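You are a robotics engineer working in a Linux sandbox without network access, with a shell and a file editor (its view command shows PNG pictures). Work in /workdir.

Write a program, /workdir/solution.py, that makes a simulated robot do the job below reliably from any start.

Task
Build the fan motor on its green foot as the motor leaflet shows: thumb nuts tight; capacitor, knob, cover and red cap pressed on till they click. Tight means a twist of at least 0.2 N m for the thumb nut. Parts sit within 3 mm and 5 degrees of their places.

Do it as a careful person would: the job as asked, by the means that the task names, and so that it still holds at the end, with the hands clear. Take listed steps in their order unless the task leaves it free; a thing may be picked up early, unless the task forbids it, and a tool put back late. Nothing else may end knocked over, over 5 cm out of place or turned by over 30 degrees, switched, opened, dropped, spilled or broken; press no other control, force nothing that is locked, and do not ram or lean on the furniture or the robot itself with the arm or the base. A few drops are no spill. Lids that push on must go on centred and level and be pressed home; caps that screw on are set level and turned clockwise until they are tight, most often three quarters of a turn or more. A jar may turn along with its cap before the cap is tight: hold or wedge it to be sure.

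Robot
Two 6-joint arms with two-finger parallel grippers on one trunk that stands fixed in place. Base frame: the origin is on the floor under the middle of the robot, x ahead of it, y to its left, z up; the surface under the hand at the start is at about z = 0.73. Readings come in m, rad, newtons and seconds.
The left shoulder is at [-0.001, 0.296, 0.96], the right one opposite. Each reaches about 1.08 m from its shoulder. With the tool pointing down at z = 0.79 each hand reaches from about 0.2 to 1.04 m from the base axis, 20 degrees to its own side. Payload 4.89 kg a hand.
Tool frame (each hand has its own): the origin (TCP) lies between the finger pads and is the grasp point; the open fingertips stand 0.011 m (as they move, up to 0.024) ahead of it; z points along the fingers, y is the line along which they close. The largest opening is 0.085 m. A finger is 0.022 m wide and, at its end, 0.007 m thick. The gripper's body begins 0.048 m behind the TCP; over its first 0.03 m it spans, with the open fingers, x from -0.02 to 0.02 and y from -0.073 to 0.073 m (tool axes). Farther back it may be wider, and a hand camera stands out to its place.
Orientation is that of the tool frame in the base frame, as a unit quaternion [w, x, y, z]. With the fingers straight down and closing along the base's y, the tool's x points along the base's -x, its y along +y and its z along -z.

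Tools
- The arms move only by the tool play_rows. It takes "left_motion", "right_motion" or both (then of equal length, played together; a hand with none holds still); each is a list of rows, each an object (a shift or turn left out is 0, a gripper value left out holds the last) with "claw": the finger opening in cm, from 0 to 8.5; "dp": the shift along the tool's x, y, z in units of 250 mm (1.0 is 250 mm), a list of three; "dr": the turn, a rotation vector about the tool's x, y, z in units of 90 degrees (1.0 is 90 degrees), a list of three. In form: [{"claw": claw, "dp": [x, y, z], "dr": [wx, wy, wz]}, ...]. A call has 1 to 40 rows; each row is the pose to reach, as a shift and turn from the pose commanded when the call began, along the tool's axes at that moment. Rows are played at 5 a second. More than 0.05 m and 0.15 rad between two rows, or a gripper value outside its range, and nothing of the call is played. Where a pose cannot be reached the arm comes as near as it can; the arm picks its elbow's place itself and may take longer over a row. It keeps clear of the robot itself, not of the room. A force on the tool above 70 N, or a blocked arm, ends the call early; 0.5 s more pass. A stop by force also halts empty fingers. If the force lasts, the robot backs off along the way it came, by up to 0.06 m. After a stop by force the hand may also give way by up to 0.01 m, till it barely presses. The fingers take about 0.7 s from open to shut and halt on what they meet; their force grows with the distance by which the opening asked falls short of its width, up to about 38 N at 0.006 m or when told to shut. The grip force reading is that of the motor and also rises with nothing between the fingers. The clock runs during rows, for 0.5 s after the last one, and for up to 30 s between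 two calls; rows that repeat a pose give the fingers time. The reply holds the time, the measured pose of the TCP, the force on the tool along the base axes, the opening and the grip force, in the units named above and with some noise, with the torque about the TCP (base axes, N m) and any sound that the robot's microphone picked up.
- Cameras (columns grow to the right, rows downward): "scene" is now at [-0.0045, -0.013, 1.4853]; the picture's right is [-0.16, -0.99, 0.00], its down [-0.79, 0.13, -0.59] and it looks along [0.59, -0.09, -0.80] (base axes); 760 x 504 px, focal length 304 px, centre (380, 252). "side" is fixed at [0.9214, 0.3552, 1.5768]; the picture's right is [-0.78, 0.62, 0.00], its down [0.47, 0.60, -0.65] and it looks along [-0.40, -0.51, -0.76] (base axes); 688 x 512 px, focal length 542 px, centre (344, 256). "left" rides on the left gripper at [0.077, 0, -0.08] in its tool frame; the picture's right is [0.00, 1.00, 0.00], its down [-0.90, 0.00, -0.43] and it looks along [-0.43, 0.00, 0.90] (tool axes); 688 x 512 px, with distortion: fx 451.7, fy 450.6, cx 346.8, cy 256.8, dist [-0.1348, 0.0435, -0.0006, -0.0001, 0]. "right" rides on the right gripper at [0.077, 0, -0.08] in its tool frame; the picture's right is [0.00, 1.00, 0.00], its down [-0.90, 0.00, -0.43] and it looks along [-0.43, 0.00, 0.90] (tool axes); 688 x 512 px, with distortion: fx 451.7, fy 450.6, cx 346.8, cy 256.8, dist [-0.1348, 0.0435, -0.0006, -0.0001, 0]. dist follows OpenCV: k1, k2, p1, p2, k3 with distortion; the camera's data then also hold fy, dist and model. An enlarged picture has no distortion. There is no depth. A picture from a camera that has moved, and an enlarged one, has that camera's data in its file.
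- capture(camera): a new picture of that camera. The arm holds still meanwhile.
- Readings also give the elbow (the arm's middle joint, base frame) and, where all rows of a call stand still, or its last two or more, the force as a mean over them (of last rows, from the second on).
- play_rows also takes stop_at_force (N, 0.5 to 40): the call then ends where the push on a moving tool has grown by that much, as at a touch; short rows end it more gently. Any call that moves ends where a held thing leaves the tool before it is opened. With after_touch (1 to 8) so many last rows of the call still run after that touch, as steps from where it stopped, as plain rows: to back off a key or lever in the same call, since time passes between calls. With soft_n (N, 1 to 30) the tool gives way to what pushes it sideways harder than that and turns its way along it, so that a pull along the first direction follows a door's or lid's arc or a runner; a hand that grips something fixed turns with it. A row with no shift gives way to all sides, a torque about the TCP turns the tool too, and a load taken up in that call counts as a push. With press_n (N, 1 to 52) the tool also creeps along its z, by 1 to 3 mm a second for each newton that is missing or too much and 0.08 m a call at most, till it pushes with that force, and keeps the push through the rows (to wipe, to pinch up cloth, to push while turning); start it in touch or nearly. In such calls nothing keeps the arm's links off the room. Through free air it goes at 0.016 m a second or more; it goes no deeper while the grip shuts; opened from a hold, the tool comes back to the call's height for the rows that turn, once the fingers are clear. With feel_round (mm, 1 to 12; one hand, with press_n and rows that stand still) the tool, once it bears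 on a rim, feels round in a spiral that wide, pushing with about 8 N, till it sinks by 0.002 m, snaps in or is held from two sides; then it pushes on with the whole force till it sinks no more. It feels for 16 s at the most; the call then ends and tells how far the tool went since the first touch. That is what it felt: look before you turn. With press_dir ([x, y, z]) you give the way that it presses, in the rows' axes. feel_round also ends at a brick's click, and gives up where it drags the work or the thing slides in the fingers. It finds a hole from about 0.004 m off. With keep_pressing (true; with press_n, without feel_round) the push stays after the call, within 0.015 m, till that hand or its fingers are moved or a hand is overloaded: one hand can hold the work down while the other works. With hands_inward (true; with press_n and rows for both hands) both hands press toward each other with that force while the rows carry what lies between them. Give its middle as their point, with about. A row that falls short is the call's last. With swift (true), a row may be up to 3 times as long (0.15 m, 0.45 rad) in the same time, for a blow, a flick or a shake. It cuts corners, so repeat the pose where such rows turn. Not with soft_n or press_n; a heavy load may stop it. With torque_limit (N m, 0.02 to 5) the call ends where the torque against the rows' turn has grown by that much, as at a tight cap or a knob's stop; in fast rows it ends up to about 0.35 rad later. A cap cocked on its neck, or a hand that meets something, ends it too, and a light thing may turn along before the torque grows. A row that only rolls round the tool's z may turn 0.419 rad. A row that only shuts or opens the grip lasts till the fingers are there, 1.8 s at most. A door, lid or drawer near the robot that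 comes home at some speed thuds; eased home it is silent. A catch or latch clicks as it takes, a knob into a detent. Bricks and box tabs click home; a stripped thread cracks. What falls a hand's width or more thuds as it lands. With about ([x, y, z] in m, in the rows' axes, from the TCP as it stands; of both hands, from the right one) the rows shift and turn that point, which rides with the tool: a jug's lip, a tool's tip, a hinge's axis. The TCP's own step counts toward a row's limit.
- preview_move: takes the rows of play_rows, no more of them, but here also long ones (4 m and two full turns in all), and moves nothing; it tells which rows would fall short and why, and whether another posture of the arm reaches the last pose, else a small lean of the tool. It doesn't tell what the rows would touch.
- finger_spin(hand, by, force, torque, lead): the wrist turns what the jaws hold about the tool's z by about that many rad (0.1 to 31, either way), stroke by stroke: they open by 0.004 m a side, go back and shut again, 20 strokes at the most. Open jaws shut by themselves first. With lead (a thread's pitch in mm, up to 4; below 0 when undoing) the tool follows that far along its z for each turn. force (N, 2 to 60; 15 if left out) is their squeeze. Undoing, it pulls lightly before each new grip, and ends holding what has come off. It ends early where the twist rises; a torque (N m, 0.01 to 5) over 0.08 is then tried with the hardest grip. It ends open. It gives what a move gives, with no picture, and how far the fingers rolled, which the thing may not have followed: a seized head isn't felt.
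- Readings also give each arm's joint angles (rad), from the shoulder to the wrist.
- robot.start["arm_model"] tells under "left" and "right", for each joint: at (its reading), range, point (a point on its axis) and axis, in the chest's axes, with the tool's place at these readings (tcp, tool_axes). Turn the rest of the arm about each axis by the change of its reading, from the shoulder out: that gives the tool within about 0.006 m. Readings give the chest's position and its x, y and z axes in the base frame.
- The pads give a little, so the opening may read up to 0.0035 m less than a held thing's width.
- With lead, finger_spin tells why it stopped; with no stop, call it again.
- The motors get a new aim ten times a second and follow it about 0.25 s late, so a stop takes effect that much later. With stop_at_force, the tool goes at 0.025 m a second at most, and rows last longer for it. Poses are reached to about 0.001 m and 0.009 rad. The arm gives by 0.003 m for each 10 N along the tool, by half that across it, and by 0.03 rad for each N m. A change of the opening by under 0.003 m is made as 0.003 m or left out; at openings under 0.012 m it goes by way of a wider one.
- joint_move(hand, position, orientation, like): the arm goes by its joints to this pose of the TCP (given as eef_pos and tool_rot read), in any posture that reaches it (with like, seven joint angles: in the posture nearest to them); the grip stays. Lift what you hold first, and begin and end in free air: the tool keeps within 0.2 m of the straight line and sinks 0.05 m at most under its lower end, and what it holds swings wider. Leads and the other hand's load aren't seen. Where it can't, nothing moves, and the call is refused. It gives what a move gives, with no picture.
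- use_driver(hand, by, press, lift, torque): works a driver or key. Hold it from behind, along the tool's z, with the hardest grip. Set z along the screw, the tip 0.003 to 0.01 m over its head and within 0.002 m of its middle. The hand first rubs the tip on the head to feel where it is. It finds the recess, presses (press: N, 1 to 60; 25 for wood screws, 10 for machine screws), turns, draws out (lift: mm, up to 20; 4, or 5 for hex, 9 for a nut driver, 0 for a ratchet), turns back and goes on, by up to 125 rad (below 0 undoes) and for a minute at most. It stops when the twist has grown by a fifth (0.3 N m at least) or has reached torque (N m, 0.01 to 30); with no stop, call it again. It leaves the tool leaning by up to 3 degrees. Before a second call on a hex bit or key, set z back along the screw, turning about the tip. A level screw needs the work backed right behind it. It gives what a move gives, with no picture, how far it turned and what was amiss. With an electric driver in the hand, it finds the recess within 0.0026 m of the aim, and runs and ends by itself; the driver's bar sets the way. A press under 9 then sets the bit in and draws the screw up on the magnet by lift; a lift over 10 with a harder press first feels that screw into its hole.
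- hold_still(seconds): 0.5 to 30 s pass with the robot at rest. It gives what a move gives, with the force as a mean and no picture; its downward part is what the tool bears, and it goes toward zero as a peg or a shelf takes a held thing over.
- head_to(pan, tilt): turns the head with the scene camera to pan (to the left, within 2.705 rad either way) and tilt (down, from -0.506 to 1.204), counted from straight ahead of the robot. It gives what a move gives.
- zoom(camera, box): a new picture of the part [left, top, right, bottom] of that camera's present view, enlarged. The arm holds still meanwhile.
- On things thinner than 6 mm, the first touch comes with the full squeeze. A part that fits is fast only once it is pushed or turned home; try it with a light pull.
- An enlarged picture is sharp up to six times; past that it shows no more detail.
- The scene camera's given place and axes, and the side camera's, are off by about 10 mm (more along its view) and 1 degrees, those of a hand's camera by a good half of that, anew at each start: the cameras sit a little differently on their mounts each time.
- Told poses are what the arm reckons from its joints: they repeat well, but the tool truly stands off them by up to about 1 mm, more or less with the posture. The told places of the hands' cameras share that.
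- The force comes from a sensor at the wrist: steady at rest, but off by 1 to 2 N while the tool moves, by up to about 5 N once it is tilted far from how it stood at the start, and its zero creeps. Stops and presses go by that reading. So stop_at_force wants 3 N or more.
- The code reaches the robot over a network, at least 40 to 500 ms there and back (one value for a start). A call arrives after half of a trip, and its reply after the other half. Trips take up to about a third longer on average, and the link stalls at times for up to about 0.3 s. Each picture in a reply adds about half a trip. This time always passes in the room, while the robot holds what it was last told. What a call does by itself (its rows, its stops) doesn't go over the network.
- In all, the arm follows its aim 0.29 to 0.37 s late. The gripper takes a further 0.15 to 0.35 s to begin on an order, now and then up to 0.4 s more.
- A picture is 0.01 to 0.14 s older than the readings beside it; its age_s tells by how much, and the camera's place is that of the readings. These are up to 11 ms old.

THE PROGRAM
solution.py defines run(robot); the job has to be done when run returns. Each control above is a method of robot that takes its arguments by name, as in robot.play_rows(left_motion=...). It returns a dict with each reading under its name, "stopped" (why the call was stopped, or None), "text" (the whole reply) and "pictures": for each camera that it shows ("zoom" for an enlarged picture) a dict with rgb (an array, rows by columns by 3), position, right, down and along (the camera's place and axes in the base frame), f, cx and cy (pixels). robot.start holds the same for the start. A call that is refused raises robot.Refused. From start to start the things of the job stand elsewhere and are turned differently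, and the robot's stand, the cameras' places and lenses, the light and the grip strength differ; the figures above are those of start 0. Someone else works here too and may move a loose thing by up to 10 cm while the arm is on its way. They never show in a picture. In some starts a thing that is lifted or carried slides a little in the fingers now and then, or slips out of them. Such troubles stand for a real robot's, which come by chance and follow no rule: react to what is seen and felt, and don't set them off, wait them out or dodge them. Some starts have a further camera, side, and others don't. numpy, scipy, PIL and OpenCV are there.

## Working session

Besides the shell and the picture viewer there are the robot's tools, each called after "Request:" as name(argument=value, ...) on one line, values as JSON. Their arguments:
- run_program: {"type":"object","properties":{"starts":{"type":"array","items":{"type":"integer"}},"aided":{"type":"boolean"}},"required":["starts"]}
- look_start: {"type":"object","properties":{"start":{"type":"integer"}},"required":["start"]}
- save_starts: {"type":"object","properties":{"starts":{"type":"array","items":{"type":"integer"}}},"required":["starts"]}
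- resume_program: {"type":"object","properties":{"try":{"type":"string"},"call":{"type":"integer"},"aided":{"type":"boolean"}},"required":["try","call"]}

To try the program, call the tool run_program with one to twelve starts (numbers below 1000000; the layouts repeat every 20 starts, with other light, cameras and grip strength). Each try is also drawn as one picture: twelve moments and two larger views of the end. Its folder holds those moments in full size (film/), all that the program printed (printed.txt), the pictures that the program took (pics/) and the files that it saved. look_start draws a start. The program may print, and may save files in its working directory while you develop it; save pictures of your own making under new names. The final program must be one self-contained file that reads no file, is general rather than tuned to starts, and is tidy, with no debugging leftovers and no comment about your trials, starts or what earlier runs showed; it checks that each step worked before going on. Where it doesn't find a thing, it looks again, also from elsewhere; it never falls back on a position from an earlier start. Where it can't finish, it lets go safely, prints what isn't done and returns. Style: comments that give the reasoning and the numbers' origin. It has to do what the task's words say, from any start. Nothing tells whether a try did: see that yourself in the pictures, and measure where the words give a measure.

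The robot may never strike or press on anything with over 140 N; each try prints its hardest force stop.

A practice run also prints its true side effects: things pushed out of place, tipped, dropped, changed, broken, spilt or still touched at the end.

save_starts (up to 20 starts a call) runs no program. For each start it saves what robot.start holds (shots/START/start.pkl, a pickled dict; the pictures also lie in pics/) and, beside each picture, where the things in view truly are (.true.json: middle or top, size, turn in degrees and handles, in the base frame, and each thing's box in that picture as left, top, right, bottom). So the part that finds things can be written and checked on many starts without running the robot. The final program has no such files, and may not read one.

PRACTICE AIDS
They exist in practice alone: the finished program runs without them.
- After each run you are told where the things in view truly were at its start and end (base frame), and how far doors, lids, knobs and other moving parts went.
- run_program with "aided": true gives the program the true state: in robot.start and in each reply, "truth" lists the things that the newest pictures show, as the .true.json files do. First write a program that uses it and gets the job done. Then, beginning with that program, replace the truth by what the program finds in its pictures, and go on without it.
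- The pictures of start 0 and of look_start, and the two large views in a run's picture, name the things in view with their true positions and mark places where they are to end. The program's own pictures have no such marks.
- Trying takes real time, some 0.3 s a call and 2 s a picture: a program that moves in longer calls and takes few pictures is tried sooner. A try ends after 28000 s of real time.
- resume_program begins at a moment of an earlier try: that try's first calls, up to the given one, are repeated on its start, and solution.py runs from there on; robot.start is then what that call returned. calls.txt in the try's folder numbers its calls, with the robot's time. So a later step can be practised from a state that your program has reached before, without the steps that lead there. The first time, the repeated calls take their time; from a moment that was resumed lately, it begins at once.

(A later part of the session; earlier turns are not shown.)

```bash
cd /workdir && cat src/82_job.py src/86_build.py
```

```text
# ---------------------------------------------------------------------------------------------
# Taking parts up and setting them down
# ---------------------------------------------------------------------------------------------

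class Handler(Planner):
    def look_again(self, thing):
        """Replaces what is known of a loose part by what new pictures show; None if it isn't found nearby."""
        if thing in self.bench.things:
            self.bench.things.remove(thing)
        found = self.search(thing.kind, thing.middle)
        if found and norm(found.middle - thing.middle) < 4:
            found.failures, found.snags = thing.failures, thing.snags
        return found

    def sight_part(self, arm, thing):
        """The pose of a part as the hand sees it from just above; None if it doesn't lie as was thought."""
        kind, blockers = thing.kind, self.bench.blockers(thing.middle, thing)
        views = [arm.look(thing.middle, kind.radius + 8)]
        prior = stiffness((3, 3, .2), (.003, .003, .1 if kind.period or thing.pose.tilt > .1 else 1e-4))
        starts = [thing.pose] + [thing.pose @ kind.flip] * (not kind.plain and not thing.examined)
        fits = [fit(kind.shape, start, views, prior, (3, 2, 1.5, 1, .7, .5), blockers, pivot=kind.middle)
                for start in starts]
        seen = max(fits, key=lambda pose: evidence(kind, pose, views, blockers))
        merit = merit_of(kind, seen, views, blockers, .6)
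        log(f'hover: merit {merit:.2f} colour {colour_match(kind, seen, views):.2f} flip', [round(evidence(kind, pose, views, blockers)) for pose in fits], 'moved', seen.p - thing.pose.p, pz(seen))  # DEV
        dbg(f'hover {kind.name} {merit:.2f}', views[0], [(kind.shape, seen)], blockers)  # DEV
        same = seen is fits[0] and norm(seen(kind.middle) - thing.middle) < 4
        return seen if same and merit > (.45 if thing.examined else .7) else None

    def pick_up(self, thing, plan):
        """Looks at the part from just above, takes it and lifts it."""
        arm, kind, hold, tool = plan.arm, thing.kind, plan.take.hold, plan.take.tool
        self.use(arm)
        back = norm(plan.take.hover.p - tool.p)
        thing.failures.append(tool.R)
        self.travel(arm, plan.take.hover, hold.wide, thing.snags)
        seen = self.sight_part(arm, thing)
        if not seen:
            self.look_again(thing)
            raise Setback(f'the {kind.name} was not as it had been seen')
        thing.pose, tool = seen, seen.spun(hold.spin) @ hold.pose
        arm.move(arm.toward(tool.backed(back - 15)))
        if not arm.feel(tool) and norm(arm.pose.p - tool.p) > 2:
            log('blocked', arm.pose.p - tool.p)  # DEV
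            thing.snags.append(arm.finger_ends())
            arm.move(arm.aim.backed(back), stride=15.)
            self.look_again(thing)
            raise Setback(f'the fingers met something on their way to the {kind.name}')
        log('at grasp: err', arm.pose.p - tool.p)  # DEV
        arm.grip(0)
        # Shutting, the fingers centre the part.
        held = arm.pose.inv() @ seen
        arm.load, arm.hold, arm.held = thing, hold, held.shifted(-Y * held(seen.inv()(tool.p))[1])
        self.bench.things.remove(thing)
        self.check_load(arm)
        # The heaviest part weighs 5 N; what holds on much harder is not to be torn off.
        free = arm.move(arm.aim.shifted(Z * 8), rest=0, stop_at_force=12.)
        self.check_load(arm)
        if not free:
            self.let_go(arm)
            raise Setback(f'the {kind.name} is stuck')
        arm.move(arm.aim.shifted(Z * 17), stride=10.)
        self.check_load(arm)

    def sight_load(self, arm):
        """Measures how the part lies in the fingers; False if it isn't seen there."""
        kind = arm.load.kind
        view = arm.look((arm.pose @ arm.held)(kind.middle), kind.radius + 10)
        due, axes = arm.pose @ arm.held, arm.pose.R
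        grip = due.inv()(arm.pose(Z * (fingertip(arm.hold.width) - 4))) * Z
        # Mostly the part is as it was taken, or has turned onto its flats. It may also have slid or swung.
        tight, loose = stiffness((1, .5, .4), (.008, .02, .02), axes), stiffness((3, .7, 3), (.01, .15, .15), axes)
        starts = [(due.spun(by), tight, 1.) for by in ((0, -.13, .13, -.26, .26, -.39, .39) if kind.period else (0,))]
        starts += [(due.turned(axes[:, 1] * by, due(grip)).shifted(axes[:, 2] * down), loose, .88)
                   for by, down in ((0, 0), (-.15, 0), (.15, 0), (0, 3), (0, 7))]
        found = []
        for start, prior, odds in starts:
            seen = fit(kind.shape, start, [view], prior, (3, 2, 1.5, 1, .7, .5, .4), pivot=grip, every=2)
            found.append((odds * support(kind.shape, seen, [view]) / kind.shows, seen))
        merit, seen = max(found, key=first)
        log(f'in hand: merit {merit:.2f} {np.array([m for m, _ in found])} shift', (seen(grip) - due(grip)) @ arm.pose.R, 'turn', np.degrees(rotvec(seen.R @ due.R.T)) @ arm.pose.R)  # DEV
        dbg(f'held {kind.name} {merit:.2f}', view, [(kind.shape, seen)])  # DEV
        if merit > .45:
            arm.held = arm.pose.inv() @ seen
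        return merit > .45

    def let_go(self, arm):
        """Opens the fingers a little and draws them up; the part is entered where it was let go."""
        thing = arm.load
        thing.pose, arm.load = arm.pose @ arm.held, None
        self.bench.things.append(thing)
        arm.grip(min(arm.hold.wide, arm.hold.width + 6))
        cloud, across = self.bench.cloud(), arm.aim.R[:, 1]
        top = cloud[np.linalg.norm((cloud - thing.middle)[:, :2], axis=1) < 60, 2].max()
        # The pads first slide off along their own faces.
        off = arm.aim.shifted(20 * unit(Z - across * across[2]))
        arm.move(off, off.shifted(Z * max(top + 20 - lowest(off, arm.opening), 0)), stride=15.)
        return thing

    def set_down(self, arm, pose):
        """Lowers the load till it stands on the table, or on the board if that is there."""
        self.travel(arm, pose.shifted(Z * 25) @ arm.held.inv())
        self.sight_load(arm)
        arm.move(arm.toward(pose.shifted(Z * 18) @ arm.held.inv()))
        arm.feel(pose.shifted(-Z * 8) @ arm.held.inv(), 4.)
        self.check_load(arm)
        self.bench.used.append(pose(arm.load.kind.middle))
        return self.let_go(arm)

    def stage(self, thing, plan):
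        """Carries a part to a free spot and looks how it lies there."""
        self.pick_up(thing, plan)
        self.set_down(plan.arm, plan.put.frame.spun(-plan.take.hold.spin))
        thing.failures, thing.snags = [], []
        self.look_again(thing)

    def empty(self, arm):
        """Puts a part that is still held back where it was taken, or else straight down; gives the part."""
        thing = arm.load
        if arm.has_load():
            with contextlib.suppress(Setback):
                return self.set_down(arm, thing.pose)
        if arm.has_load():
            arm.feel(arm.pose.shifted(Z * (TABLE - 8 - thing.kind.bottom(arm.pose @ arm.held))), 4.)
            return self.let_go(arm)
        # It has slipped out, and is looked for on whatever is below.
        pose, arm.load = arm.pose @ arm.held, None
        arm.grip(arm.hold.wide)
        arm.move(arm.aim.shifted(Z * 40), stride=15.)
        thing.pose = pose.shifted(-Z * self.bench.fall(pose(thing.kind.skin)))
        return thing
# ---------------------------------------------------------------------------------------------
# Building
# ---------------------------------------------------------------------------------------------

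class Job(Handler):
    def wanted(self):
        return [step.kind for step in STEPS if not step.thing]

    def choose(self, kind):
        """The loose part of a kind that lies best, with its attitude made sure of."""
        if not self.bench.loose(kind):
            self.take_stock(self.wanted())
        for thing in sorted(self.bench.loose(kind),
                            key=lambda thing: norm(thing.middle - self.bench.foot.p) + 300 * len(thing.failures)):
            sure = thing.examined or thing.pose.tilt < .01 or abs(thing.pose.axis[2]) < .01
            found = thing if sure else self.look_again(thing)
            if found:
                return found
        raise Setback(f'no {kind.name} was found')

    def sight_foot(self, arm):
        """Measures where the foot is as the arm reckons in this posture."""
        bench, view, assembly = self.bench, arm.look(), self.bench.assembly()
        load = [(arm.load.kind.shape, arm.pose @ arm.held)]
        prior = stiffness((2, 2, .5), (1e-4, 1e-4, .02))
        foot = fit(assembly, bench.foot, [view], prior, (3, 2, 1.5, 1, .7, .5), load, every=2)
        quality = support(assembly, foot, [view], load)
        log(f'foot: support {quality:.2f} shift', foot.p - bench.foot.p, 'now', pz(foot))  # DEV
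        dbg(f'foot {quality:.2f}', view, [(assembly, foot)], load)  # DEV
        if quality < .2:
            self.look_again(self.empty(arm))
            self.find_foot_again()
            raise Setback('the foot was not where it had been')
        bench.move_foot(foot)

    def sight_seat(self, arm, step):
        """Measures the foot and the part's mate; gives the seat as it is entered and as it ends."""
        self.sight_foot(arm)
        bench, load = self.bench, [(arm.load.kind.shape, arm.pose @ arm.held)]
        seat = bench.foot @ step.seat
        if step.kind is NUT:
            top = seat.p + Z * step.entry
            view, blockers = arm.look(top, 30), bench.blockers(top, FOOT) + load
            foot = fit(FOOT, bench.foot, [view], stiffness((.5, .5, .05), 1e-4), (1, .7, .5, .4), blockers)
            log(f'stud: support {support(FOOT, foot, [view], blockers):.2f} moved', (foot.p - bench.foot.p) @ arm.pose.R)  # DEV
            dbg('stud', view, [(FOOT, foot)], blockers)  # DEV
            seat = foot @ step.seat
        if not step.mate:
            return seat, seat
        mate = next(thing for thing in bench.things if thing.built and thing.kind is step.mate)
        kind = mate.kind
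        top = mate.pose(Z * kind.height)
        view = arm.look(top - Z * 10, 35) if kind is ROTOR else arm.look(mate.middle, kind.radius + 5)
        # The rotor stands in its lower bearing, and may lean within the stator.
        prior, pivot = standing(kind, .6, .15, .02, .015 if kind is ROTOR else .003), Z * 14 * (kind is ROTOR)
        blockers = bench.blockers(top, mate) + load
        seen = fit(kind.shape, mate.pose, [view], prior, (2, 1.5, 1, .7, .5, .4), blockers, pivot=pivot)
        quality = support(kind.shape, seen, [view], blockers)
        log(f'mate: support {quality:.2f} top moved', seen(Z * kind.height) - top, 'off', bench.foot.inv()(seen(Z * kind.height)) - step.seat.p)  # DEV
        dbg('mate', view, [(kind.shape, seen)], blockers)  # DEV
        if quality > .25:
            mate.pose = seen
        entry = seat.shifted((mate.pose(Z * kind.height) - seat.p) * [1, 1, 0])
        return entry, seat if step.kind is SILVER else entry

    @staticmethod
    def height(arm, seat):
        """How far the load is above its seat."""
        return (arm.pose @ arm.held).p[2] - seat.p[2]

    def insert(self, arm, step, spin):
        """Lowers the load onto its seat; where it catches, it is sighted again and tried a little to the side."""
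        def tool(seat, height):
            return seat.spun(spin).shifted(Z * height) @ arm.held.inv()

        cross = [X, -X, Y, -Y]
        for offsets in ([0 * X], [0 * X] + [.8 * way for way in cross], [1.6 * way for way in cross]):
            # From 35 mm over the shaft the camera sees past the part to the shaft's top.
            self.travel(arm, tool(self.bench.foot @ step.seat, step.entry + (35 if step.mate is ROTOR else 12)))
            if not self.sight_load(arm):
                raise Setback(f'the {step.kind.name} does not lie in the fingers as it should')
            entry, seat = self.sight_seat(arm, step)
            # The silver shield goes over the shaft, which may lean, and brings it upright before it meets the studs.
            stages = [(entry, step.entry - 6), (seat, step.entry - 12)] * (seat is not entry) + [(seat, -3)]
            for offset in offsets:
                aside = rot(Z * lean_and_yaw(arm.pose.R)[1]) @ offset
                arm.move(arm.toward(tool(entry.shifted(aside), step.entry + 4)))
                for place, height in stages:
                    if not arm.feel(tool(place.shifted(aside), height)):
                        break
                self.check_load(arm)
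                log(f'down {offset[:2]}: height {self.height(arm, seat):.2f} off', ((arm.pose @ arm.held).p - seat.p)[:2], 'force', arm.force)  # DEV
                if self.height(arm, seat) < step.inside:
                    return seat
                arm.move(arm.aim.shifted(Z * (step.entry + 4 - self.height(arm, seat))), stride=15.)
        raise Setback(f'the {step.kind.name} would not go onto its seat')

    def press(self, arm, seat, force):
        """The arm gives by 0.3 mm for each N."""
        arm.feel(arm.pose.shifted(-Z * (max(self.height(arm, seat), 0) + 2 + .35 * force)), force)
        log(f'pressed {force}: height {self.height(arm, seat):.2f} clicks', arm.clicks, arm.force)  # DEV

    def click_home(self, arm, seat, clicks):
        """Pushes the load down, harder each time, till it clicks, and then the rest of the way."""
        for force in (12, 20, 28, 36, 40):
            if arm.clicks == clicks:
                self.press(arm, seat, force)
        fast = arm.clicks > clicks or self.holds_on(arm)
        if fast and (arm.force[2] < 12 or self.height(arm, seat) > .7):
            # The hand springs back after a stop and may draw the part up a little; 4.5 mm make about 15 N.
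            sink = arm.aim.p[2] - arm.pose.p[2] + max(self.height(arm, seat), 0) + 4.5
            arm.move(arm.aim.shifted(-Z * max(sink, 0)), stop_at_force=40.)
            log(f'home: height {self.height(arm, seat):.2f}', arm.force)  # DEV
        return fast

    @staticmethod
    def holds_on(arm):
        """Tries the load with a light pull, after easing off the push."""
        arm.move(arm.aim.shifted(Z * .3 * max(arm.force[2], 0)))
        return not arm.feel(arm.pose.shifted(Z * 6), 4.) and arm.has_load()

    def grip_anew(self, arm, twist):
        """Lets go of the nut, turns the wrist's last joint to twist and grips again; gives the torque's zero."""
        arm.grip(NUT.width + 6)
        arm.roll(arm.twist(arm.aim) - twist)
        zero = arm.torque[2]
        arm.grip(0)
        self.check_load(arm)
        return zero

    def screw_down(self, arm):
        """Turns the nut in strokes of nearly a whole turn till it is tight."""
        nut = arm.pose @ arm.held
        tool = upright(nut.p + Z * (NUT.tips[0] + fingertip(NUT.width)), lean_and_yaw(arm.pose.R)[1]) @ Pose(R=DOWN)
        arm.grip(NUT.width + 6)
        arm.move(arm.toward(tool))
        arm.held = arm.pose.inv() @ nut
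        # The thread's pitch is just under 1 mm, and the nut has 6.4 mm to go: seven or eight strokes.
        for stroke in range(12):
            zero = self.grip_anew(arm, 2.8)
            free = arm.roll(5.6, .85, torque_limit=.15)
            log(f'stroke {stroke} free {free} twist {arm.twist(arm.pose):.2f} height {(arm.pose @ arm.held).p[2] - TABLE - 100:.2f}', arm.force, arm.torque)  # DEV
            if not free and self.tighten(arm, zero):
                if stroke > 3:
                    return True
                # Tight so soon, it is cocked on the thread.
                for _ in range(stroke + 2):
                    self.grip_anew(arm, -2.8)
                    arm.roll(-5.6, -.85)
                break
        if self.holds_on(arm):
            self.let_go(arm)
            raise Stop('a thumb nut is on its stud, but could not be made tight')
        return False

    @staticmethod
    def tighten(arm, zero):
        """Turns on in short steps, reading the twist at rest; it grows by 0.3 to 0.6 N m for each rad."""
        best, enough = 0., 1.12 * TIGHT
        while arm.twist(arm.aim) > -2.7 and best < 1.5 * TIGHT:
            arm.roll(min(.3 if best < .75 * TIGHT else .12, arm.twist(arm.aim) + 2.85), rest=2)
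            twist = arm.torque[2] - zero
            best = max(best, twist)
            log(f'   tighten {twist:.3f} at {arm.twist(arm.pose):.2f}')  # DEV
            # Where it falls again, the fingers have slipped over the knurl and can do no more.
            if best > enough and twist < best - .025:
                break
        return best > enough

    def sits(self, thing, step, views):
        """Whether pictures show a part on its seat, within the task's 3 mm and 5 degrees."""
        bench, kind = self.bench, thing.kind
        blockers, seat = bench.blockers(thing.middle, thing), bench.foot @ step.seat
        turn = thing.pose.yaw - seat.yaw
        seat = seat.spun(turn - wrap(turn, kind.period) if kind.period else turn)
        prior = standing(kind, 1., .7, .02, .02)
        seen = fit(kind.shape, seat, views, prior, (2, 1.5, 1, .7, .5), blockers, pivot=kind.middle)
        merit = support(kind.shape, seen, views, blockers) / kind.shows
        log(f'after: merit {merit:.2f} rel. seat', seat.inv()(seen(kind.middle)) - kind.middle, 'tilt %.1f' % math.degrees(seen.tilt))  # DEV
        [dbg(f'built {kind.name} {merit:.2f}', view, [(kind.shape, seen)], blockers) for view in views]  # DEV
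        if merit < .4 or norm(seen(kind.middle) - seat(kind.middle)) > 3 or seen.tilt > math.radians(5):
            return False
        thing.pose = seat
        return True

    def build_in(self, thing, step, plan):
        arm, kind, clicks = plan.arm, thing.kind, plan.arm.clicks
        spin = plan.put.frame.yaw - (self.bench.foot @ step.seat).yaw - plan.take.hold.spin
        self.pick_up(thing, plan)
        seat = self.insert(arm, step, spin)
        if step.finish == 'screw' and not self.screw_down(arm):
            raise Setback('the thumb nut did not take its thread')
        if step.finish == 'click' and not self.click_home(arm, seat, clicks):
            raise Setback(f'the {kind.name} did not click')
        self.let_go(arm)
        if not (self.sits(thing, step, [arm.look(thing.middle, kind.radius + 20)])
                or self.sits(thing, step, self.views_round(thing.middle, kind.radius + 16))):
            self.look_again(thing)
            raise Setback(f'the {kind.name} does not sit on its seat')
        thing.built, step.thing = True, thing

    def attempt(self, step):
        """Builds a part in, or brings it a stage nearer to that."""
        thing = self.choose(step.kind)
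        # A part that slipped out over its seat may have slid home by itself.
        if (not step.finish and norm(thing.middle - (self.bench.foot @ step.seat)(step.kind.middle)) < 2
                and self.sits(thing, step, self.views_round(thing.middle, step.kind.radius + 16))):
            thing.built, step.thing = True, thing
            return
        plan, at_once = self.plan_next(thing, step)
        if at_once:
            log_plan('build', thing, plan)  # DEV
            self.build_in(thing, step, plan)
            return
        if not plan:
            thing, plan = self.plan_room(thing)
        log_plan('stage', thing, plan)  # DEV
        self.stage(thing, plan)

    def plan_room(self, thing):
        """A neighbour that hems a part in, and a way to move it aside."""
        skin = cKDTree(thing.pose(thing.kind.skin))
        gaps = [(skin.query(other.pose(other.kind.skin))[0].min(), other) for other in self.bench.things
                if other is not thing and not other.built]
        thing.failures, thing.snags = [], []
        for gap, other in sorted(gaps, key=first):
            plan = self.plan_staging(other) if gap < 60 else None
            if plan:
                return other, plan
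        self.look_again(thing)
        raise Setback(f'no way was found to take the {thing.kind.name}')

    def do(self, step):
        """Tries till the step is done; setbacks are mended, up to a number that chance alone hardly reaches."""
        setbacks = 0
        for _ in range(16):
            try:
                for arm in self.arms:
                    if arm.load:
                        self.look_again(self.empty(arm))
                self.attempt(step)
            except (Setback, self.robot.Refused) as setback:
                print(f'Setback: {setback}.')
                log('SETBACK', setback)  # DEV
                setbacks += 1
            if step.thing:
                return
            if setbacks == OPT.get('setbacks', 8): break  # DEV
            if setbacks == 8:
                break
        raise Stop(f'the {step.kind.name} could not be built in')

    def build(self):
        if not self.bench.foot: self.take_stock(self.wanted(), self.get_bearings())  # DEV
        #FINAL self.take_stock(self.wanted(), self.get_bearings())
        for step in STEPS:
            if step.thing: continue  # DEV
            save_state(self, STEPS.index(step))  # DEV
            self.do(step)
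            if STEPS.index(step) == OPT.get('last'): return  # DEV

    def leave(self):
        """Sets down what is still held, and takes the hands away."""
        for arm in self.arms:
            if arm.load:
                self.empty(arm)
            with contextlib.suppress(Setback, self.robot.Refused):
                self.park(arm)


def run(robot):
    job = Job(robot)
    job = dev_job(robot)  # DEV
    try:
        job.build()
        print('The fan motor is built.')
    except (Stop, robot.Refused) as reason:
        print(f'Stopped: {reason}. Not built in: {", ".join(kind.name for kind in job.wanted())}.')
    except Exception: log(traceback.format_exc()); print(traceback.format_exc()[-500:]); return  # DEV
    job.leave()
```

```bash
cd /workdir && W=200 dev/lg 23.32 "PLAN stage rotor" 60; echo; W=200 dev/lg 23.31 "PLAN.*rotor" 60 | head -70
```

```text
PLAN stage rotor right lean 90 width 11.8 cost 0.86 tip 60.5 crowd 1.35 0.00 doubt 0.0
    take [509.41  79.1  768.78] lean [29.68 -4.35] yaw -8.3 
    put [348.97 -14.54 768.78] lean [18.61 23.53] yaw 51.7
hover: merit 0.87 colour 1.00 flip [125] moved [-0.1   0.36 -0.03] [570.6   80.44 751.7 ] lean [-12.97 -89.05] yaw -8.3
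at grasp: err [-0.17 -0.87 -0.18]
SETBACK the rotor is not in the fingers
dump 9 round
examine rotor 4 [508.76  89.49 754.19] [(214, 0.69, '[508.78  88.92 751.66]', 90), (202, 0.69, '[509.2   89.38 750.64]', 92), (-83, 0.29, '[471.96 120.28 819.12]', 131)]
PLAN stage rotor right lean 90 width 11.8 cost 1.66 tip 60.5 crowd 1.91 0.00 doubt 0.0
    take [509.07  77.65 770.95] lean [29.65 -4.56] yaw 171.3 
    put [330.09  -4.61 770.95] lean [-18.78 -23.4 ] yaw 51.3
hover: merit 0.74 colour 1.00 flip [89] moved [-0.23 -0.93  0.04] [570.32  78.49 751.77] lean [-13.78 -88.96] yaw -8.8
at grasp: err [-0.29 -0.43  0.22]
SETBACK the rotor is not in the fingers
dump 10 round
examine rotor 4 [508.57  88.1  754.18] [(245, 0.72, '[508.58  88.76 751.79]', 90), (230, 0.71, '[508.84  89.03 751.14]', 91), (-25, 0.42, '[505.93  86.64 756.79]', 80)]
PLAN stage rotor right lean 67 width 11.8 cost 1.66 tip 59.6 crowd 2.55 0.00 doubt 1.0
    take [501.45  79.31 769.78] lean [ 25.2  -25.09] yaw -14.2 
    put [349.45 -17.13 769.78] lean [25.09 25.2 ] yaw 75.8
hover: merit 0.96 colour 1.00 flip [158] moved [-0.16  0.22 -0.13] [570.19  79.47 751.59] lean [-13.55 -88.96] yaw -8.7
at grasp: err [-0.04  0.13 -0.58]
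SETBACK the rotor is not in the fingers
dump 11 round
examine rotor 4 [508.38  88.72 754.19] [(246, 0.72, '[508.71  88.58 751.46]', 90), (246, 0.72, '[508.71  88.58 751.46]', 90), (-63, 0.38, '[506.1   85.77 758.08]', 79)]
PLAN stage rotor right lean 67 width 11.8 cost 1.66 tip 59.6 crowd 2.05 0.00 doubt 1.0
    take [501.59  79.12 769.78] lean [ 25.22 -25.06] yaw 165.9 
    put [335.37   0.9  769.78] lean [-34.32  -9.31] yaw 45.9
hover: merit 0.63 colour 1.00 flip [78] moved [-0.39 -0.45  0.01] [570.1   78.7  751.73] lean [-13.44 -88.99] yaw -8.6
at grasp: err [-0.15  0.29 -0.2 ]
SETBACK the rotor is not in the fingers
dump 12 round
examine rotor 4 [450.5   55.36 758.21] [(93, 0.55, '[455.59  82.08 752.57]', 90), (18, 0.47, '[455.25  81.27 751.98]', 91), (-11, 0.02, '[488.9   61.39 864.58]', 150)]
dump 13 round
AIM off left [ 2.8   1.82 -1.91] [3.41 1.17 4.54]
dump 14 round
examine rotor 4 [403.75  84.14 751.72] [(269, 0.74, '[403.    84.3  754.26]', 90), (268, 0.74, '[402.99  84.3  754.24]', 90), (-31, 0.41, '[400.27  83.08 760.56]', 78)]
PLAN build rotor right lean 46 width 11.8 cost 0.80 tip 75.7 crowd 0.09 0.00 doubt 0.0
    take [372.64  85.42 764.09] lean [ -1.63 -44.13] yaw -2.1 
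    put [516.98 -66.47 844.72] lean [32.33 32.49] yaw -44.9
hover: merit 0.63 colour 1.00 flip [90] moved [-3.28  0.85 -0.55] [462.18  82.84 753.7 ] lean [ -3.21 -89.77] yaw -2.0
at grasp: err [-0.04  0.19 -1.03]
SETBACK the right arm was stopped on its way
AIM off right [-2.73 -1.44  0.38] [-19.97  17.94  19.43]

PLAN stage rotor left lean 90 width 11.8 cost 0.86 tip 60.5 crowd 0.90 0.00 doubt 0.0
    take [772.4   58.55 768.78] lean [-28.46  -9.49] yaw 18.4 
    put [695.04 -61.3  768.78] lean [-22.45  19.9 ] yaw -41.6
hover: merit 0.73 colour 1.00 flip [87] moved [0.59 0.19 0.04] [718.71  30.26 751.77] lean [-28.38  85.42] yaw -161.6
at grasp: err [-0.33 -0.22  0.38]
SETBACK the rotor is not in the fingers
AIM off left [ 1.47 -2.54  1.71] [-7.27 -2.12 -2.01]
dump 3 round
examine rotor 4 [778.14  49.6  751.72] [(223, 0.71, '[777.72  48.71 751.82]', 91), (223, 0.71, '[777.72  48.71 751.82]', 91), (-11, 0.43, '[778.95  52.32 758.45]', 78)]
PLAN stage rotor left lean 90 width 11.8 cost 1.66 tip 60.5 crowd 0.34 0.00 doubt 0.0
    take [772.76  58.84 770.95] lean [-28.85  -8.22] yaw -164.1 
    put [683.71 -79.36 770.95] lean [ 21.54 -20.88] yaw -44.1
hover: merit 0.96 colour 1.00 flip [135] moved [-0.14  1.02 -0.02] [717.47  32.61 751.71] lean [-25.19  86.35] yaw -163.7
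at grasp: err [-0.34  0.16  0.31]
SETBACK the rotor is not in the fingers
dump 4 round
examine rotor 4 [777.61  49.61 751.75] [(264, 0.76, '[777.67  49.65 751.67]', 91), (254, 0.75, '[777.67  49.66 751.69]', 91), (-7, 0.44, '[779.11  52.81 757.92]', 78)]
PLAN stage rotor left lean 67 width 11.8 cost 0.86 tip 58.8 crowd 1.20 0.00 doubt 0.9
    take [779.62  59.86 767.75] lean [-33.47  12.02] yaw 11.0 
    put [691.95 -59.78 767.75] lean [-33.47  12.02] yaw 11.0
hover: merit 0.77 colour 1.00 flip [95] moved [ 0.59  0.02 -0.02] [718.3   32.04 751.7 ] lean [-25.38  86.32] yaw -163.6
at grasp: err [ 0.28 -0.42 -0.37]
SETBACK the rotor is not in the fingers
dump 5 round
examine rotor 4 [778.32  49.49 751.74] [(251, 0.75, '[778.03  48.75 751.33]', 90), (250, 0.75, '[778.04  48.75 751.34]', 90), (-75, 0.04, '[740.07  87.6  807.66]', 107)]
PLAN stage rotor left lean 90 width 11.8 cost 1.66 tip 60.5 crowd 0.30 0.06 doubt 2.0
    take [773.34  59.01 770.95] lean [-29.06  -7.44] yaw -165.6 
    put [683.46 -79.19 770.95] lean [ 20.98 -21.45] yaw -45.6
hover: merit 0.97 colour 1.00 flip [137] moved [-0.07  0.92 -0.03] [717.42  34.16 751.69] lean [-22.6   87.05] yaw -165.4
at grasp: err [ 0.22 -0.53 -0.09]
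SETBACK the rotor is not in the fingers
dump 6 round
examine rotor 4 [778.07  49.28 751.76] [(253, 0.74, '[778.14  48.93 751.87]', 91), (253, 0.74, '[778.14  48.93 751.88]', 91), (-78, 0.36, '[779.64  53.88 761.22]', 75)]
PLAN stage rotor left lean 113 width 11.8 cost 1.86 tip 70.7 crowd 0.94 0.00 doubt 1.3
    take [775.14  59.31 770.42] lean [-22.54 -27.5 ] yaw 19.9 
    put [697.49 -62.22 770.42] lean [-35.09   5.77] yaw -40.1
hover: merit 0.70 colour 1.00 flip [97] moved [ 0.05 -0.23  0.1 ] [717.68  33.03 751.82] lean [-22.8  87.1] yaw -165.3
at grasp: err [0.06 0.44 0.2 ]
in hand: merit 0.82 [0.72 0.7  0.82 0.27 0.7  0.7 ] shift [ 0.27 -0.06 -1.25] turn [ 0.06 -5.86  0.76]
dump 7 round
examine rotor 4 [689.9  -70.03 752.76] [(143, 0.62, '[691.44 -68.24 751.14]', 92), (107, 0.57, '[692.45 -67.67 752.28]', 90), (39, 0.49, '[654.58 -31.79 752.32]', 90)]
dump 8 round
dump 9 round
examine rotor 4 [691.49 -68.23 750.94] [(158, 0.63, '[691.44 -68.12 751.03]', 92), (99, 0.57, '[692.33 -67.68 751.9 ]', 90), (40, 0.51, '[654.03 -31.69 752.85]', 89)]
dump 10 round
examine rotor 4 [654.27 -31.61 752.57] [(103, 0.58, '[691.25 -68.04 751.56]', 92), (61, 0.54, '[692.24 -67.4  752.51]', 90), (35, 0.49, '[654.44 -31.73 752.49]', 90)]
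AIM off right [ 2.66 -3.64 -0.2 ] [  1.78   1.74 -13.21]
dump 11 round
examine rotor 6 [784.69 -53.56 878.71] [(-68, 0.26, '[823.8  -36.23 982.99]', 92), (-86, 0.18, '[821.76 -55.48 805.89]', 104), (-92, 0.11, '[816.3  -19.12 798.53]', 99)]
dump 12 round
examine rotor 4 [795.46 -79.49 903.85] [(-58, 0.09, '[830.39 -63.71 817.98]', 101), (-59, 0.06, '[ 792.12 -110.25  875.28]', 157), (-70, 0.3, '[ 832.85 -102.86  985.56]', 91)]
dump 13 survey
stock: missing ['rotor'] 
    fan 1.01 [725.33 166.17 730.  ] lean [-0.  0.] yaw 35.2 
    silver end shield 0.95 [590.29 160.48 730.  ] lean [-0.  0.] yaw 2.7 
    thumb nut 1.03 [ 607.09 -496.22  730.  ] lean [-0.  0.] yaw 0.0 
    collar 1.03 [ 402.62 -265.95  730.  ] lean [-0.  0.] yaw -0.0 
    terminal block 1.01 [ 498.62 -446.74  741.17] lean [-0.  0.] yaw 107.6 
    capacitor 0.97 [ 651.75 -465.35  742.55] lean [35.43 82.73] yaw 156.8 
    sleeve 0.97 [ 352.62 -309.32  730.  ] lean [-0.  0.] yaw 0.0 
```

```bash
cd /workdir && cat src/30_parts.py; grep -n "PLAN.*rotor" runs/022_start11/log.txt runs/0*_start12/log.txt | cut -c1-160
```

```text
# ---------------------------------------------------------------------------------------------
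# The kit, as measured in close pictures. Each part's frame has its origin under the part's axis
# and z up as it is built in. The foot's origin is under the motor's axis, with -y toward the knob.
# ---------------------------------------------------------------------------------------------

TABLE = 730.
DIAGONALS = [heading(PI / 4 + k * PI / 2)[:2] for k in range(4)]
STUDS = [46.85 * d for d in DIAGONALS]
RING, SPINDLE, FRAME = (28, -74.2), (28.1, -122.4), (-26.25, -98.3)
PLATE, PLATE_MIDDLE, STUD_TOP = 16., Pose((0, -44.55, 0)), 113.4


def foot_shape():
    shape = Shape(2.).box(109.8, 199.6, .5, PLATE, PLATE_MIDDLE.p[:2], rounding=4.)
    for at in STUDS:
        shape.tube(6.97, PLATE, 25, at=at, bottom=0).tube(2.75, 25, 96.4, at=at, top=None, bottom=None)
        shape.tube(2.95, 96.4, STUD_TOP, at=at, top=1.2, bottom=0, trust=2.)
    shape.tube(16.5, PLATE, 27.8, 12.75, RING, bottom=0, mouth=.8)
    shape.tube(9, PLATE, 21, at=SPINDLE, bottom=0).tube(2.9, 21, 33.7, at=SPINDLE, top=1., bottom=0)
    for side in (-1, 1):
        shape.box(2.9, 37.2, PLATE, 21.8, FRAME + vec(side * 11.1, 0), along=(1,))
        shape.box(25.1, 2.9, PLATE, 21.8, FRAME + vec(0, side * 20.05))
    return shape


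def shield_shape(height, spokes):
    """The ring, ears and spokes that both end shields have."""
    shape = Shape().tube(42, 0, height, 38.6)
    for k, d in enumerate(DIAGONALS):
        shape.tube(7.2, 0, height, 3.55, STUDS[k])
        shape.box(19, 10, *spokes, 29.5 * d, PI / 4 + k * PI / 2, along=(0,))
    return shape


def stator_shape():
    shape = Shape().tube(40.6, 11.5, 29.6, 22.8)
    shape.tube(36.7, 27, 41.3, 25.3, top=3.5, mouth=3.5, bottom=None, trust=.5)
    shape.tube(36.7, 0, 14, 25.3, top=None, mouth=3.5, bottom=3.5, trust=.5)
    for at in STUDS:
        shape.tube(7.1, 11.5, 29.6, 3.65, at)
    return shape


def rotor_shape():
    # The bright shaft's sides are faint, and any straight edge looks like them.
    shape = Shape().tube(5.9, 50.6, 118, top=None, bottom=None, trust=.4).tube(5.9, 118, 125, top=1.5, bottom=None)
    shape.tube(21.76, 28, 44.8).tube(20, 44.8, 48.3, 13, bottom=None).tube(20, 24.5, 28, 13, top=None, mouth=None)
    shape.tube(8.6, 44.8, 50.6, bottom=None).tube(8.6, 19.3, 28, top=None, trust=.3)
    return shape.tube(5.9, 0, 19.3, top=None, bottom=1.)


def bearing_shape():
    shape = Shape(1.).tube(15.94, 0, 10, 6.47)
    for r in (13.06, 9.34):
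        shape.circle(r, 10).circle(r, 0, up=-1)
    return shape


def terminal_shape():
    shape = Shape(1.).box(36.2, 18.1, 0, 15.5, rounding=.6)
    for at in itertools.product((-12, 0, 12), (-4.5, 4.5)):
        shape.circle(2.67, 15.8, at)
    return shape


def cover_shape():
    shape = Shape(1.).solid(Pose((0, 0, 19)), (24.7, 15.7, 1.8))
    for a in (-1, 1):
        shape.solid(Pose((0, a * 14.35, 10.6)), (24.7, 1.35, 10.2)).solid(Pose((a * 23.35, 0, 10.6)), (1.35, 15.7, 10.2))
        shape.line(vec(-22, a * 13, 0), vec(22, a * 13, 0), -a * Y, -Z)
        shape.line(vec(a * 22, -13, 0), vec(a * 22, 13, 0), -a * X, -Z)
        for b in (-1, 1):
            shape.line(vec(22.45 * a, 13.4 * b, 0), vec(22.45 * a, 13.4 * b, 20), a * X, b * Y, 2.9)
            z, r = (20.1, 1.1) if b > 0 else (.2, .2)
            shape.line(vec(-23, a * (16.3 - r), z), vec(23, a * (16.3 - r), z), a * Y, b * Z, r)
            shape.line(vec(a * (25.35 - r), -14, z), vec(a * (25.35 - r), 14, z), a * X, b * Z, r)
    return shape


def nut_shape():
    return Shape(1.).tube(12.35, 5.1, 14, 3.45).tube(7.05, 0, 5.1, 3.45, top=None, bottom=1., trust=.6)


def knob_shape():
    return Shape(1.).tube(12.2, 0, 13.1, top=.2).tube(11.8, 11, 15, top=1.8, bottom=None).circle(3.5, 0, up=-1)


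def capacitor_shape():
    shape = Shape(1.).tube(12.55, 0, 52.2, top=2., bottom=2.).circle(10.3, 52.2)
    return shape.circle(12.55, 24.2, out=1, up=0).circle(12.55, 40, out=1, up=0)


def cap_shape():
    return Shape(1.).tube(11.05, 0, 12, top=2.4).circle(6.2, 0, up=-1)


def fan_shape():
    shape = Shape().tube(13, 0, 20, 6.1, trust=2.)
    # Half of a twisted blade's outline: out from the axis, across, and up from its middle.
    half = vec((12, 5, 5.3), (40, 18.7, 5.8), (50.8, 18.8, 4.6), (59.7, 9.3, 2))
    corners = np.vstack([half * [1, -1, -1], [60.4, 0, 0], half[::-1]])
    for k in range(5):
        blade = upright((0, 0, 10.3), k * 2 * PI / 5)
        for a, b in zip(blade(corners), blade(corners[1:])):
            shape.line(a, b, Z, Z, trust=.5).line(a, b, -Z, -Z, trust=.5)
        for out, length, width, pitch in ((17, 4, 7, .65), (27, 6, 10, .42), (44, 11, 14, .27)):
            shape.solid(blade @ Pose((out, 0, 0), rot(X * pitch)), (length, width, .3))
    return shape


class Kind:
    """A kind of part and how it can be held.

    colour: its mean shades (see shades) less those of the table's wood.
    width, band: the width that the fingers shut on, and between which heights it has it.
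    tips: heights on the part for the fingertips, the best first.
    period: the turn about its axis after which it is the same again, 0 if it is round.
    sides: the directions, counted from its y, along which the fingers may shut.
    room: the gap between each open finger and the part.
    plain: it is the same upside down.
    shows: the share of its edges that pictures show (see support); dark and rounded parts show fewer.
    wall: of a wide ring, the radius, height and thickness at which flat fingers can pinch its wall.
    """

    def __init__(self, name, shape, colour, width, band, tips, period=0., sides=turns(24), room=5., plain=False,
                 shows=.68, wall=None):
        self.name, self.shape, self.colour = name, shape, vec(*colour)
        self.width, self.band, self.tips = width, band, tips
        self.period, self.sides, self.plain, self.shows, self.wall = period, sides, plain, shows, wall
        self.wide = min(width + 2 * room, 85)
        self.skin = shape.skin()
        self.height = self.skin[:, 2].max()
        self.girth = abs(self.skin[:, 1]).max()
        self.middle = vec(0, 0, self.height / 2)
        self.radius = float(np.linalg.norm(self.skin - self.middle, axis=1).max())
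        self.flip = Pose(2 * self.middle, rot(X * PI))
        inner = np.random.default_rng(0).uniform(self.skin.min(0), self.skin.max(0), (4000, 3))
        self.core = inner[shape.distances(inner) < -.8][:80]

    def turn_between(self, a, b):
        """The angle between two poses, leaving out turns after which the part looks the same."""
        b = b @ self.flip if self.plain and a.axis @ b.axis < 0 else b
        return angle_between(a.axis, b.axis) + (abs(wrap((a.inv() @ b).yaw, self.period)) if self.period else 0)

    def bottom(self, pose):
        return pose(self.skin)[:, 2].min()


FOOT = foot_shape()
FOOT_SKIN = FOOT.skin()
# The shields are as wide as the open hand, so they are taken by their hubs.
BLACK = Kind('black end shield', shield_shape(24, (0, 5)).tube(20.45, 5, 10, 16.5, mouth=.8, bottom=None)
             .tube(20.45, 0, 5, 7, top=.2), (-.82, -.04, -.12), 40.9, (0, 10), (3,), PI / 2, turns(4), 1.6, shows=.55,
             wall=(39.5, 15, 5.))
# The silver shield's boss is held best across eight flats.
SILVER = Kind('silver end shield', shield_shape(32, (29, 32)).tube(20.56, 21, 32, 7, mouth=None)
              .tube(12.9, 32, 42, 6.9, bottom=None), (-.31, -.06, -.15), 25.8, (32, 42), (33.5,), PI / 2,
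              turns(8) + PI / 8, wall=(39.5, 18, 5.))
STATOR = Kind('stator', stator_shape(), (-.51, .08, .02), 81.2, (11.5, 29.6), (15, 20), PI / 2, turns(4), 1.9, True,
              shows=.49, wall=(30.3, 22, 20.6))
ROTOR = Kind('rotor', rotor_shape(), (-.32, -.05, -.13), 11.8, (58, 125), (68, 80, 92), room=7., shows=.63)
BEARING = Kind('bearing', bearing_shape(), (-.13, .03, -.08), 31.9, (0, 10), (2.5, 5.5), plain=True, shows=.74)
SLEEVE = Kind('sleeve', Shape(1.).tube(9.8, 0, 10.5, 6.55), (-.34, .07, .28), 19.6, (0, 10.5), (3, 5.5), plain=True)
NUT = Kind('thumb nut', nut_shape(), (-.34, .07, .32), 24.5, (5.1, 14), (6,), shows=.65)
KNOB = Kind('knob', knob_shape(), (-.58, -.04, -.12), 24.4, (0, 13), (3, 6))
CAPACITOR = Kind('capacitor', capacitor_shape(), (.09, -.11, -.24), 25.1, (18, 50), (26, 33), shows=.78)
TERMINAL = Kind('terminal block', terminal_shape(), (.25, -.06, -.11), 18.1, (0, 15.5), (8,), PI, turns(2), shows=.72)
COVER = Kind('cover', cover_shape(), (-.22, .07, .46), 32.6, (0, 20), (8, 13), PI, turns(2), shows=.78)
COLLAR = Kind('collar', Shape(1.).tube(15.1, 0, 7.6, 6.37), (.31, -.08, -.19), 30.2, (0, 7.6), (2,), plain=True,
              shows=.74)
FAN = Kind('fan', fan_shape(), (-.07, -.38, -.54), 26, (15.6, 20), (16,), 2 * PI / 5, plain=True)
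CAP = Kind('red cap', cap_shape(), (-.24, .39, .13), 22.1, (0, 9.6), (2.5,))


class Step:
    """One part to build in.

    seat: its place in the foot's frame. entry: how far above that it first meets its mate, which
    is the foot or a part built in before. inside: how far above its seat it is past all that it
    can catch on; from there it drops, clicks or is screwed home.
    """

    def __init__(self, kind, z, entry, mate=None, at=(0, 0), yaw=0., finish=None, inside=5.):
        self.kind, self.seat, self.entry = kind, upright((*at, z), yaw), entry - z
        self.inside = {'click': self.entry - .8, 'screw': 8.}.get(finish, min(inside, self.entry - 2.5))
        self.mate, self.finish, self.thing = mate, finish, None


TIGHT = .2
SHAFT_TOP = 147.
# The leaflet's order. Each height is the sum of the parts underneath. The nuts go on crosswise.
STEPS = [
    Step(BLACK, 25.6, STUD_TOP),
    Step(BEARING, 31.2, 35.6, BLACK),
    Step(STATOR, 38.1, STUD_TOP - 11.5),
    Step(ROTOR, 22., 51., STATOR),
    Step(SLEEVE, 74., SHAFT_TOP, ROTOR),
    Step(BEARING, 84.3, SHAFT_TOP, ROTOR),
    Step(SILVER, 67.8, SHAFT_TOP - 21, ROTOR, inside=3.5),
    *(Step(NUT, 100., STUD_TOP, at=STUDS[k], finish='screw') for k in (0, 2, 1, 3)),
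    Step(KNOB, 21., 33.7, at=SPINDLE, finish='click'),
    Step(CAPACITOR, PLATE, 27.8, at=RING, finish='click'),
    Step(TERMINAL, PLATE, 21.8, at=FRAME, yaw=PI / 2),
    Step(COVER, PLATE, 32., at=FRAME, yaw=PI / 2, finish='click'),
    Step(COLLAR, 110., SHAFT_TOP, ROTOR),
    Step(FAN, 118., SHAFT_TOP, ROTOR, yaw=-PI / 2),
    Step(CAP, 138., SHAFT_TOP, ROTOR, finish='click'),
]
runs/022_start11/log.txt:267:PLAN build rotor left lean -56 width 11.8 cost 0.98 tip 75.1 crowd 3.02 0.18
runs/020_start12/log.txt:217:PLAN build rotor right lean -36 tip 72.6 crowd 0.00 0.00
```

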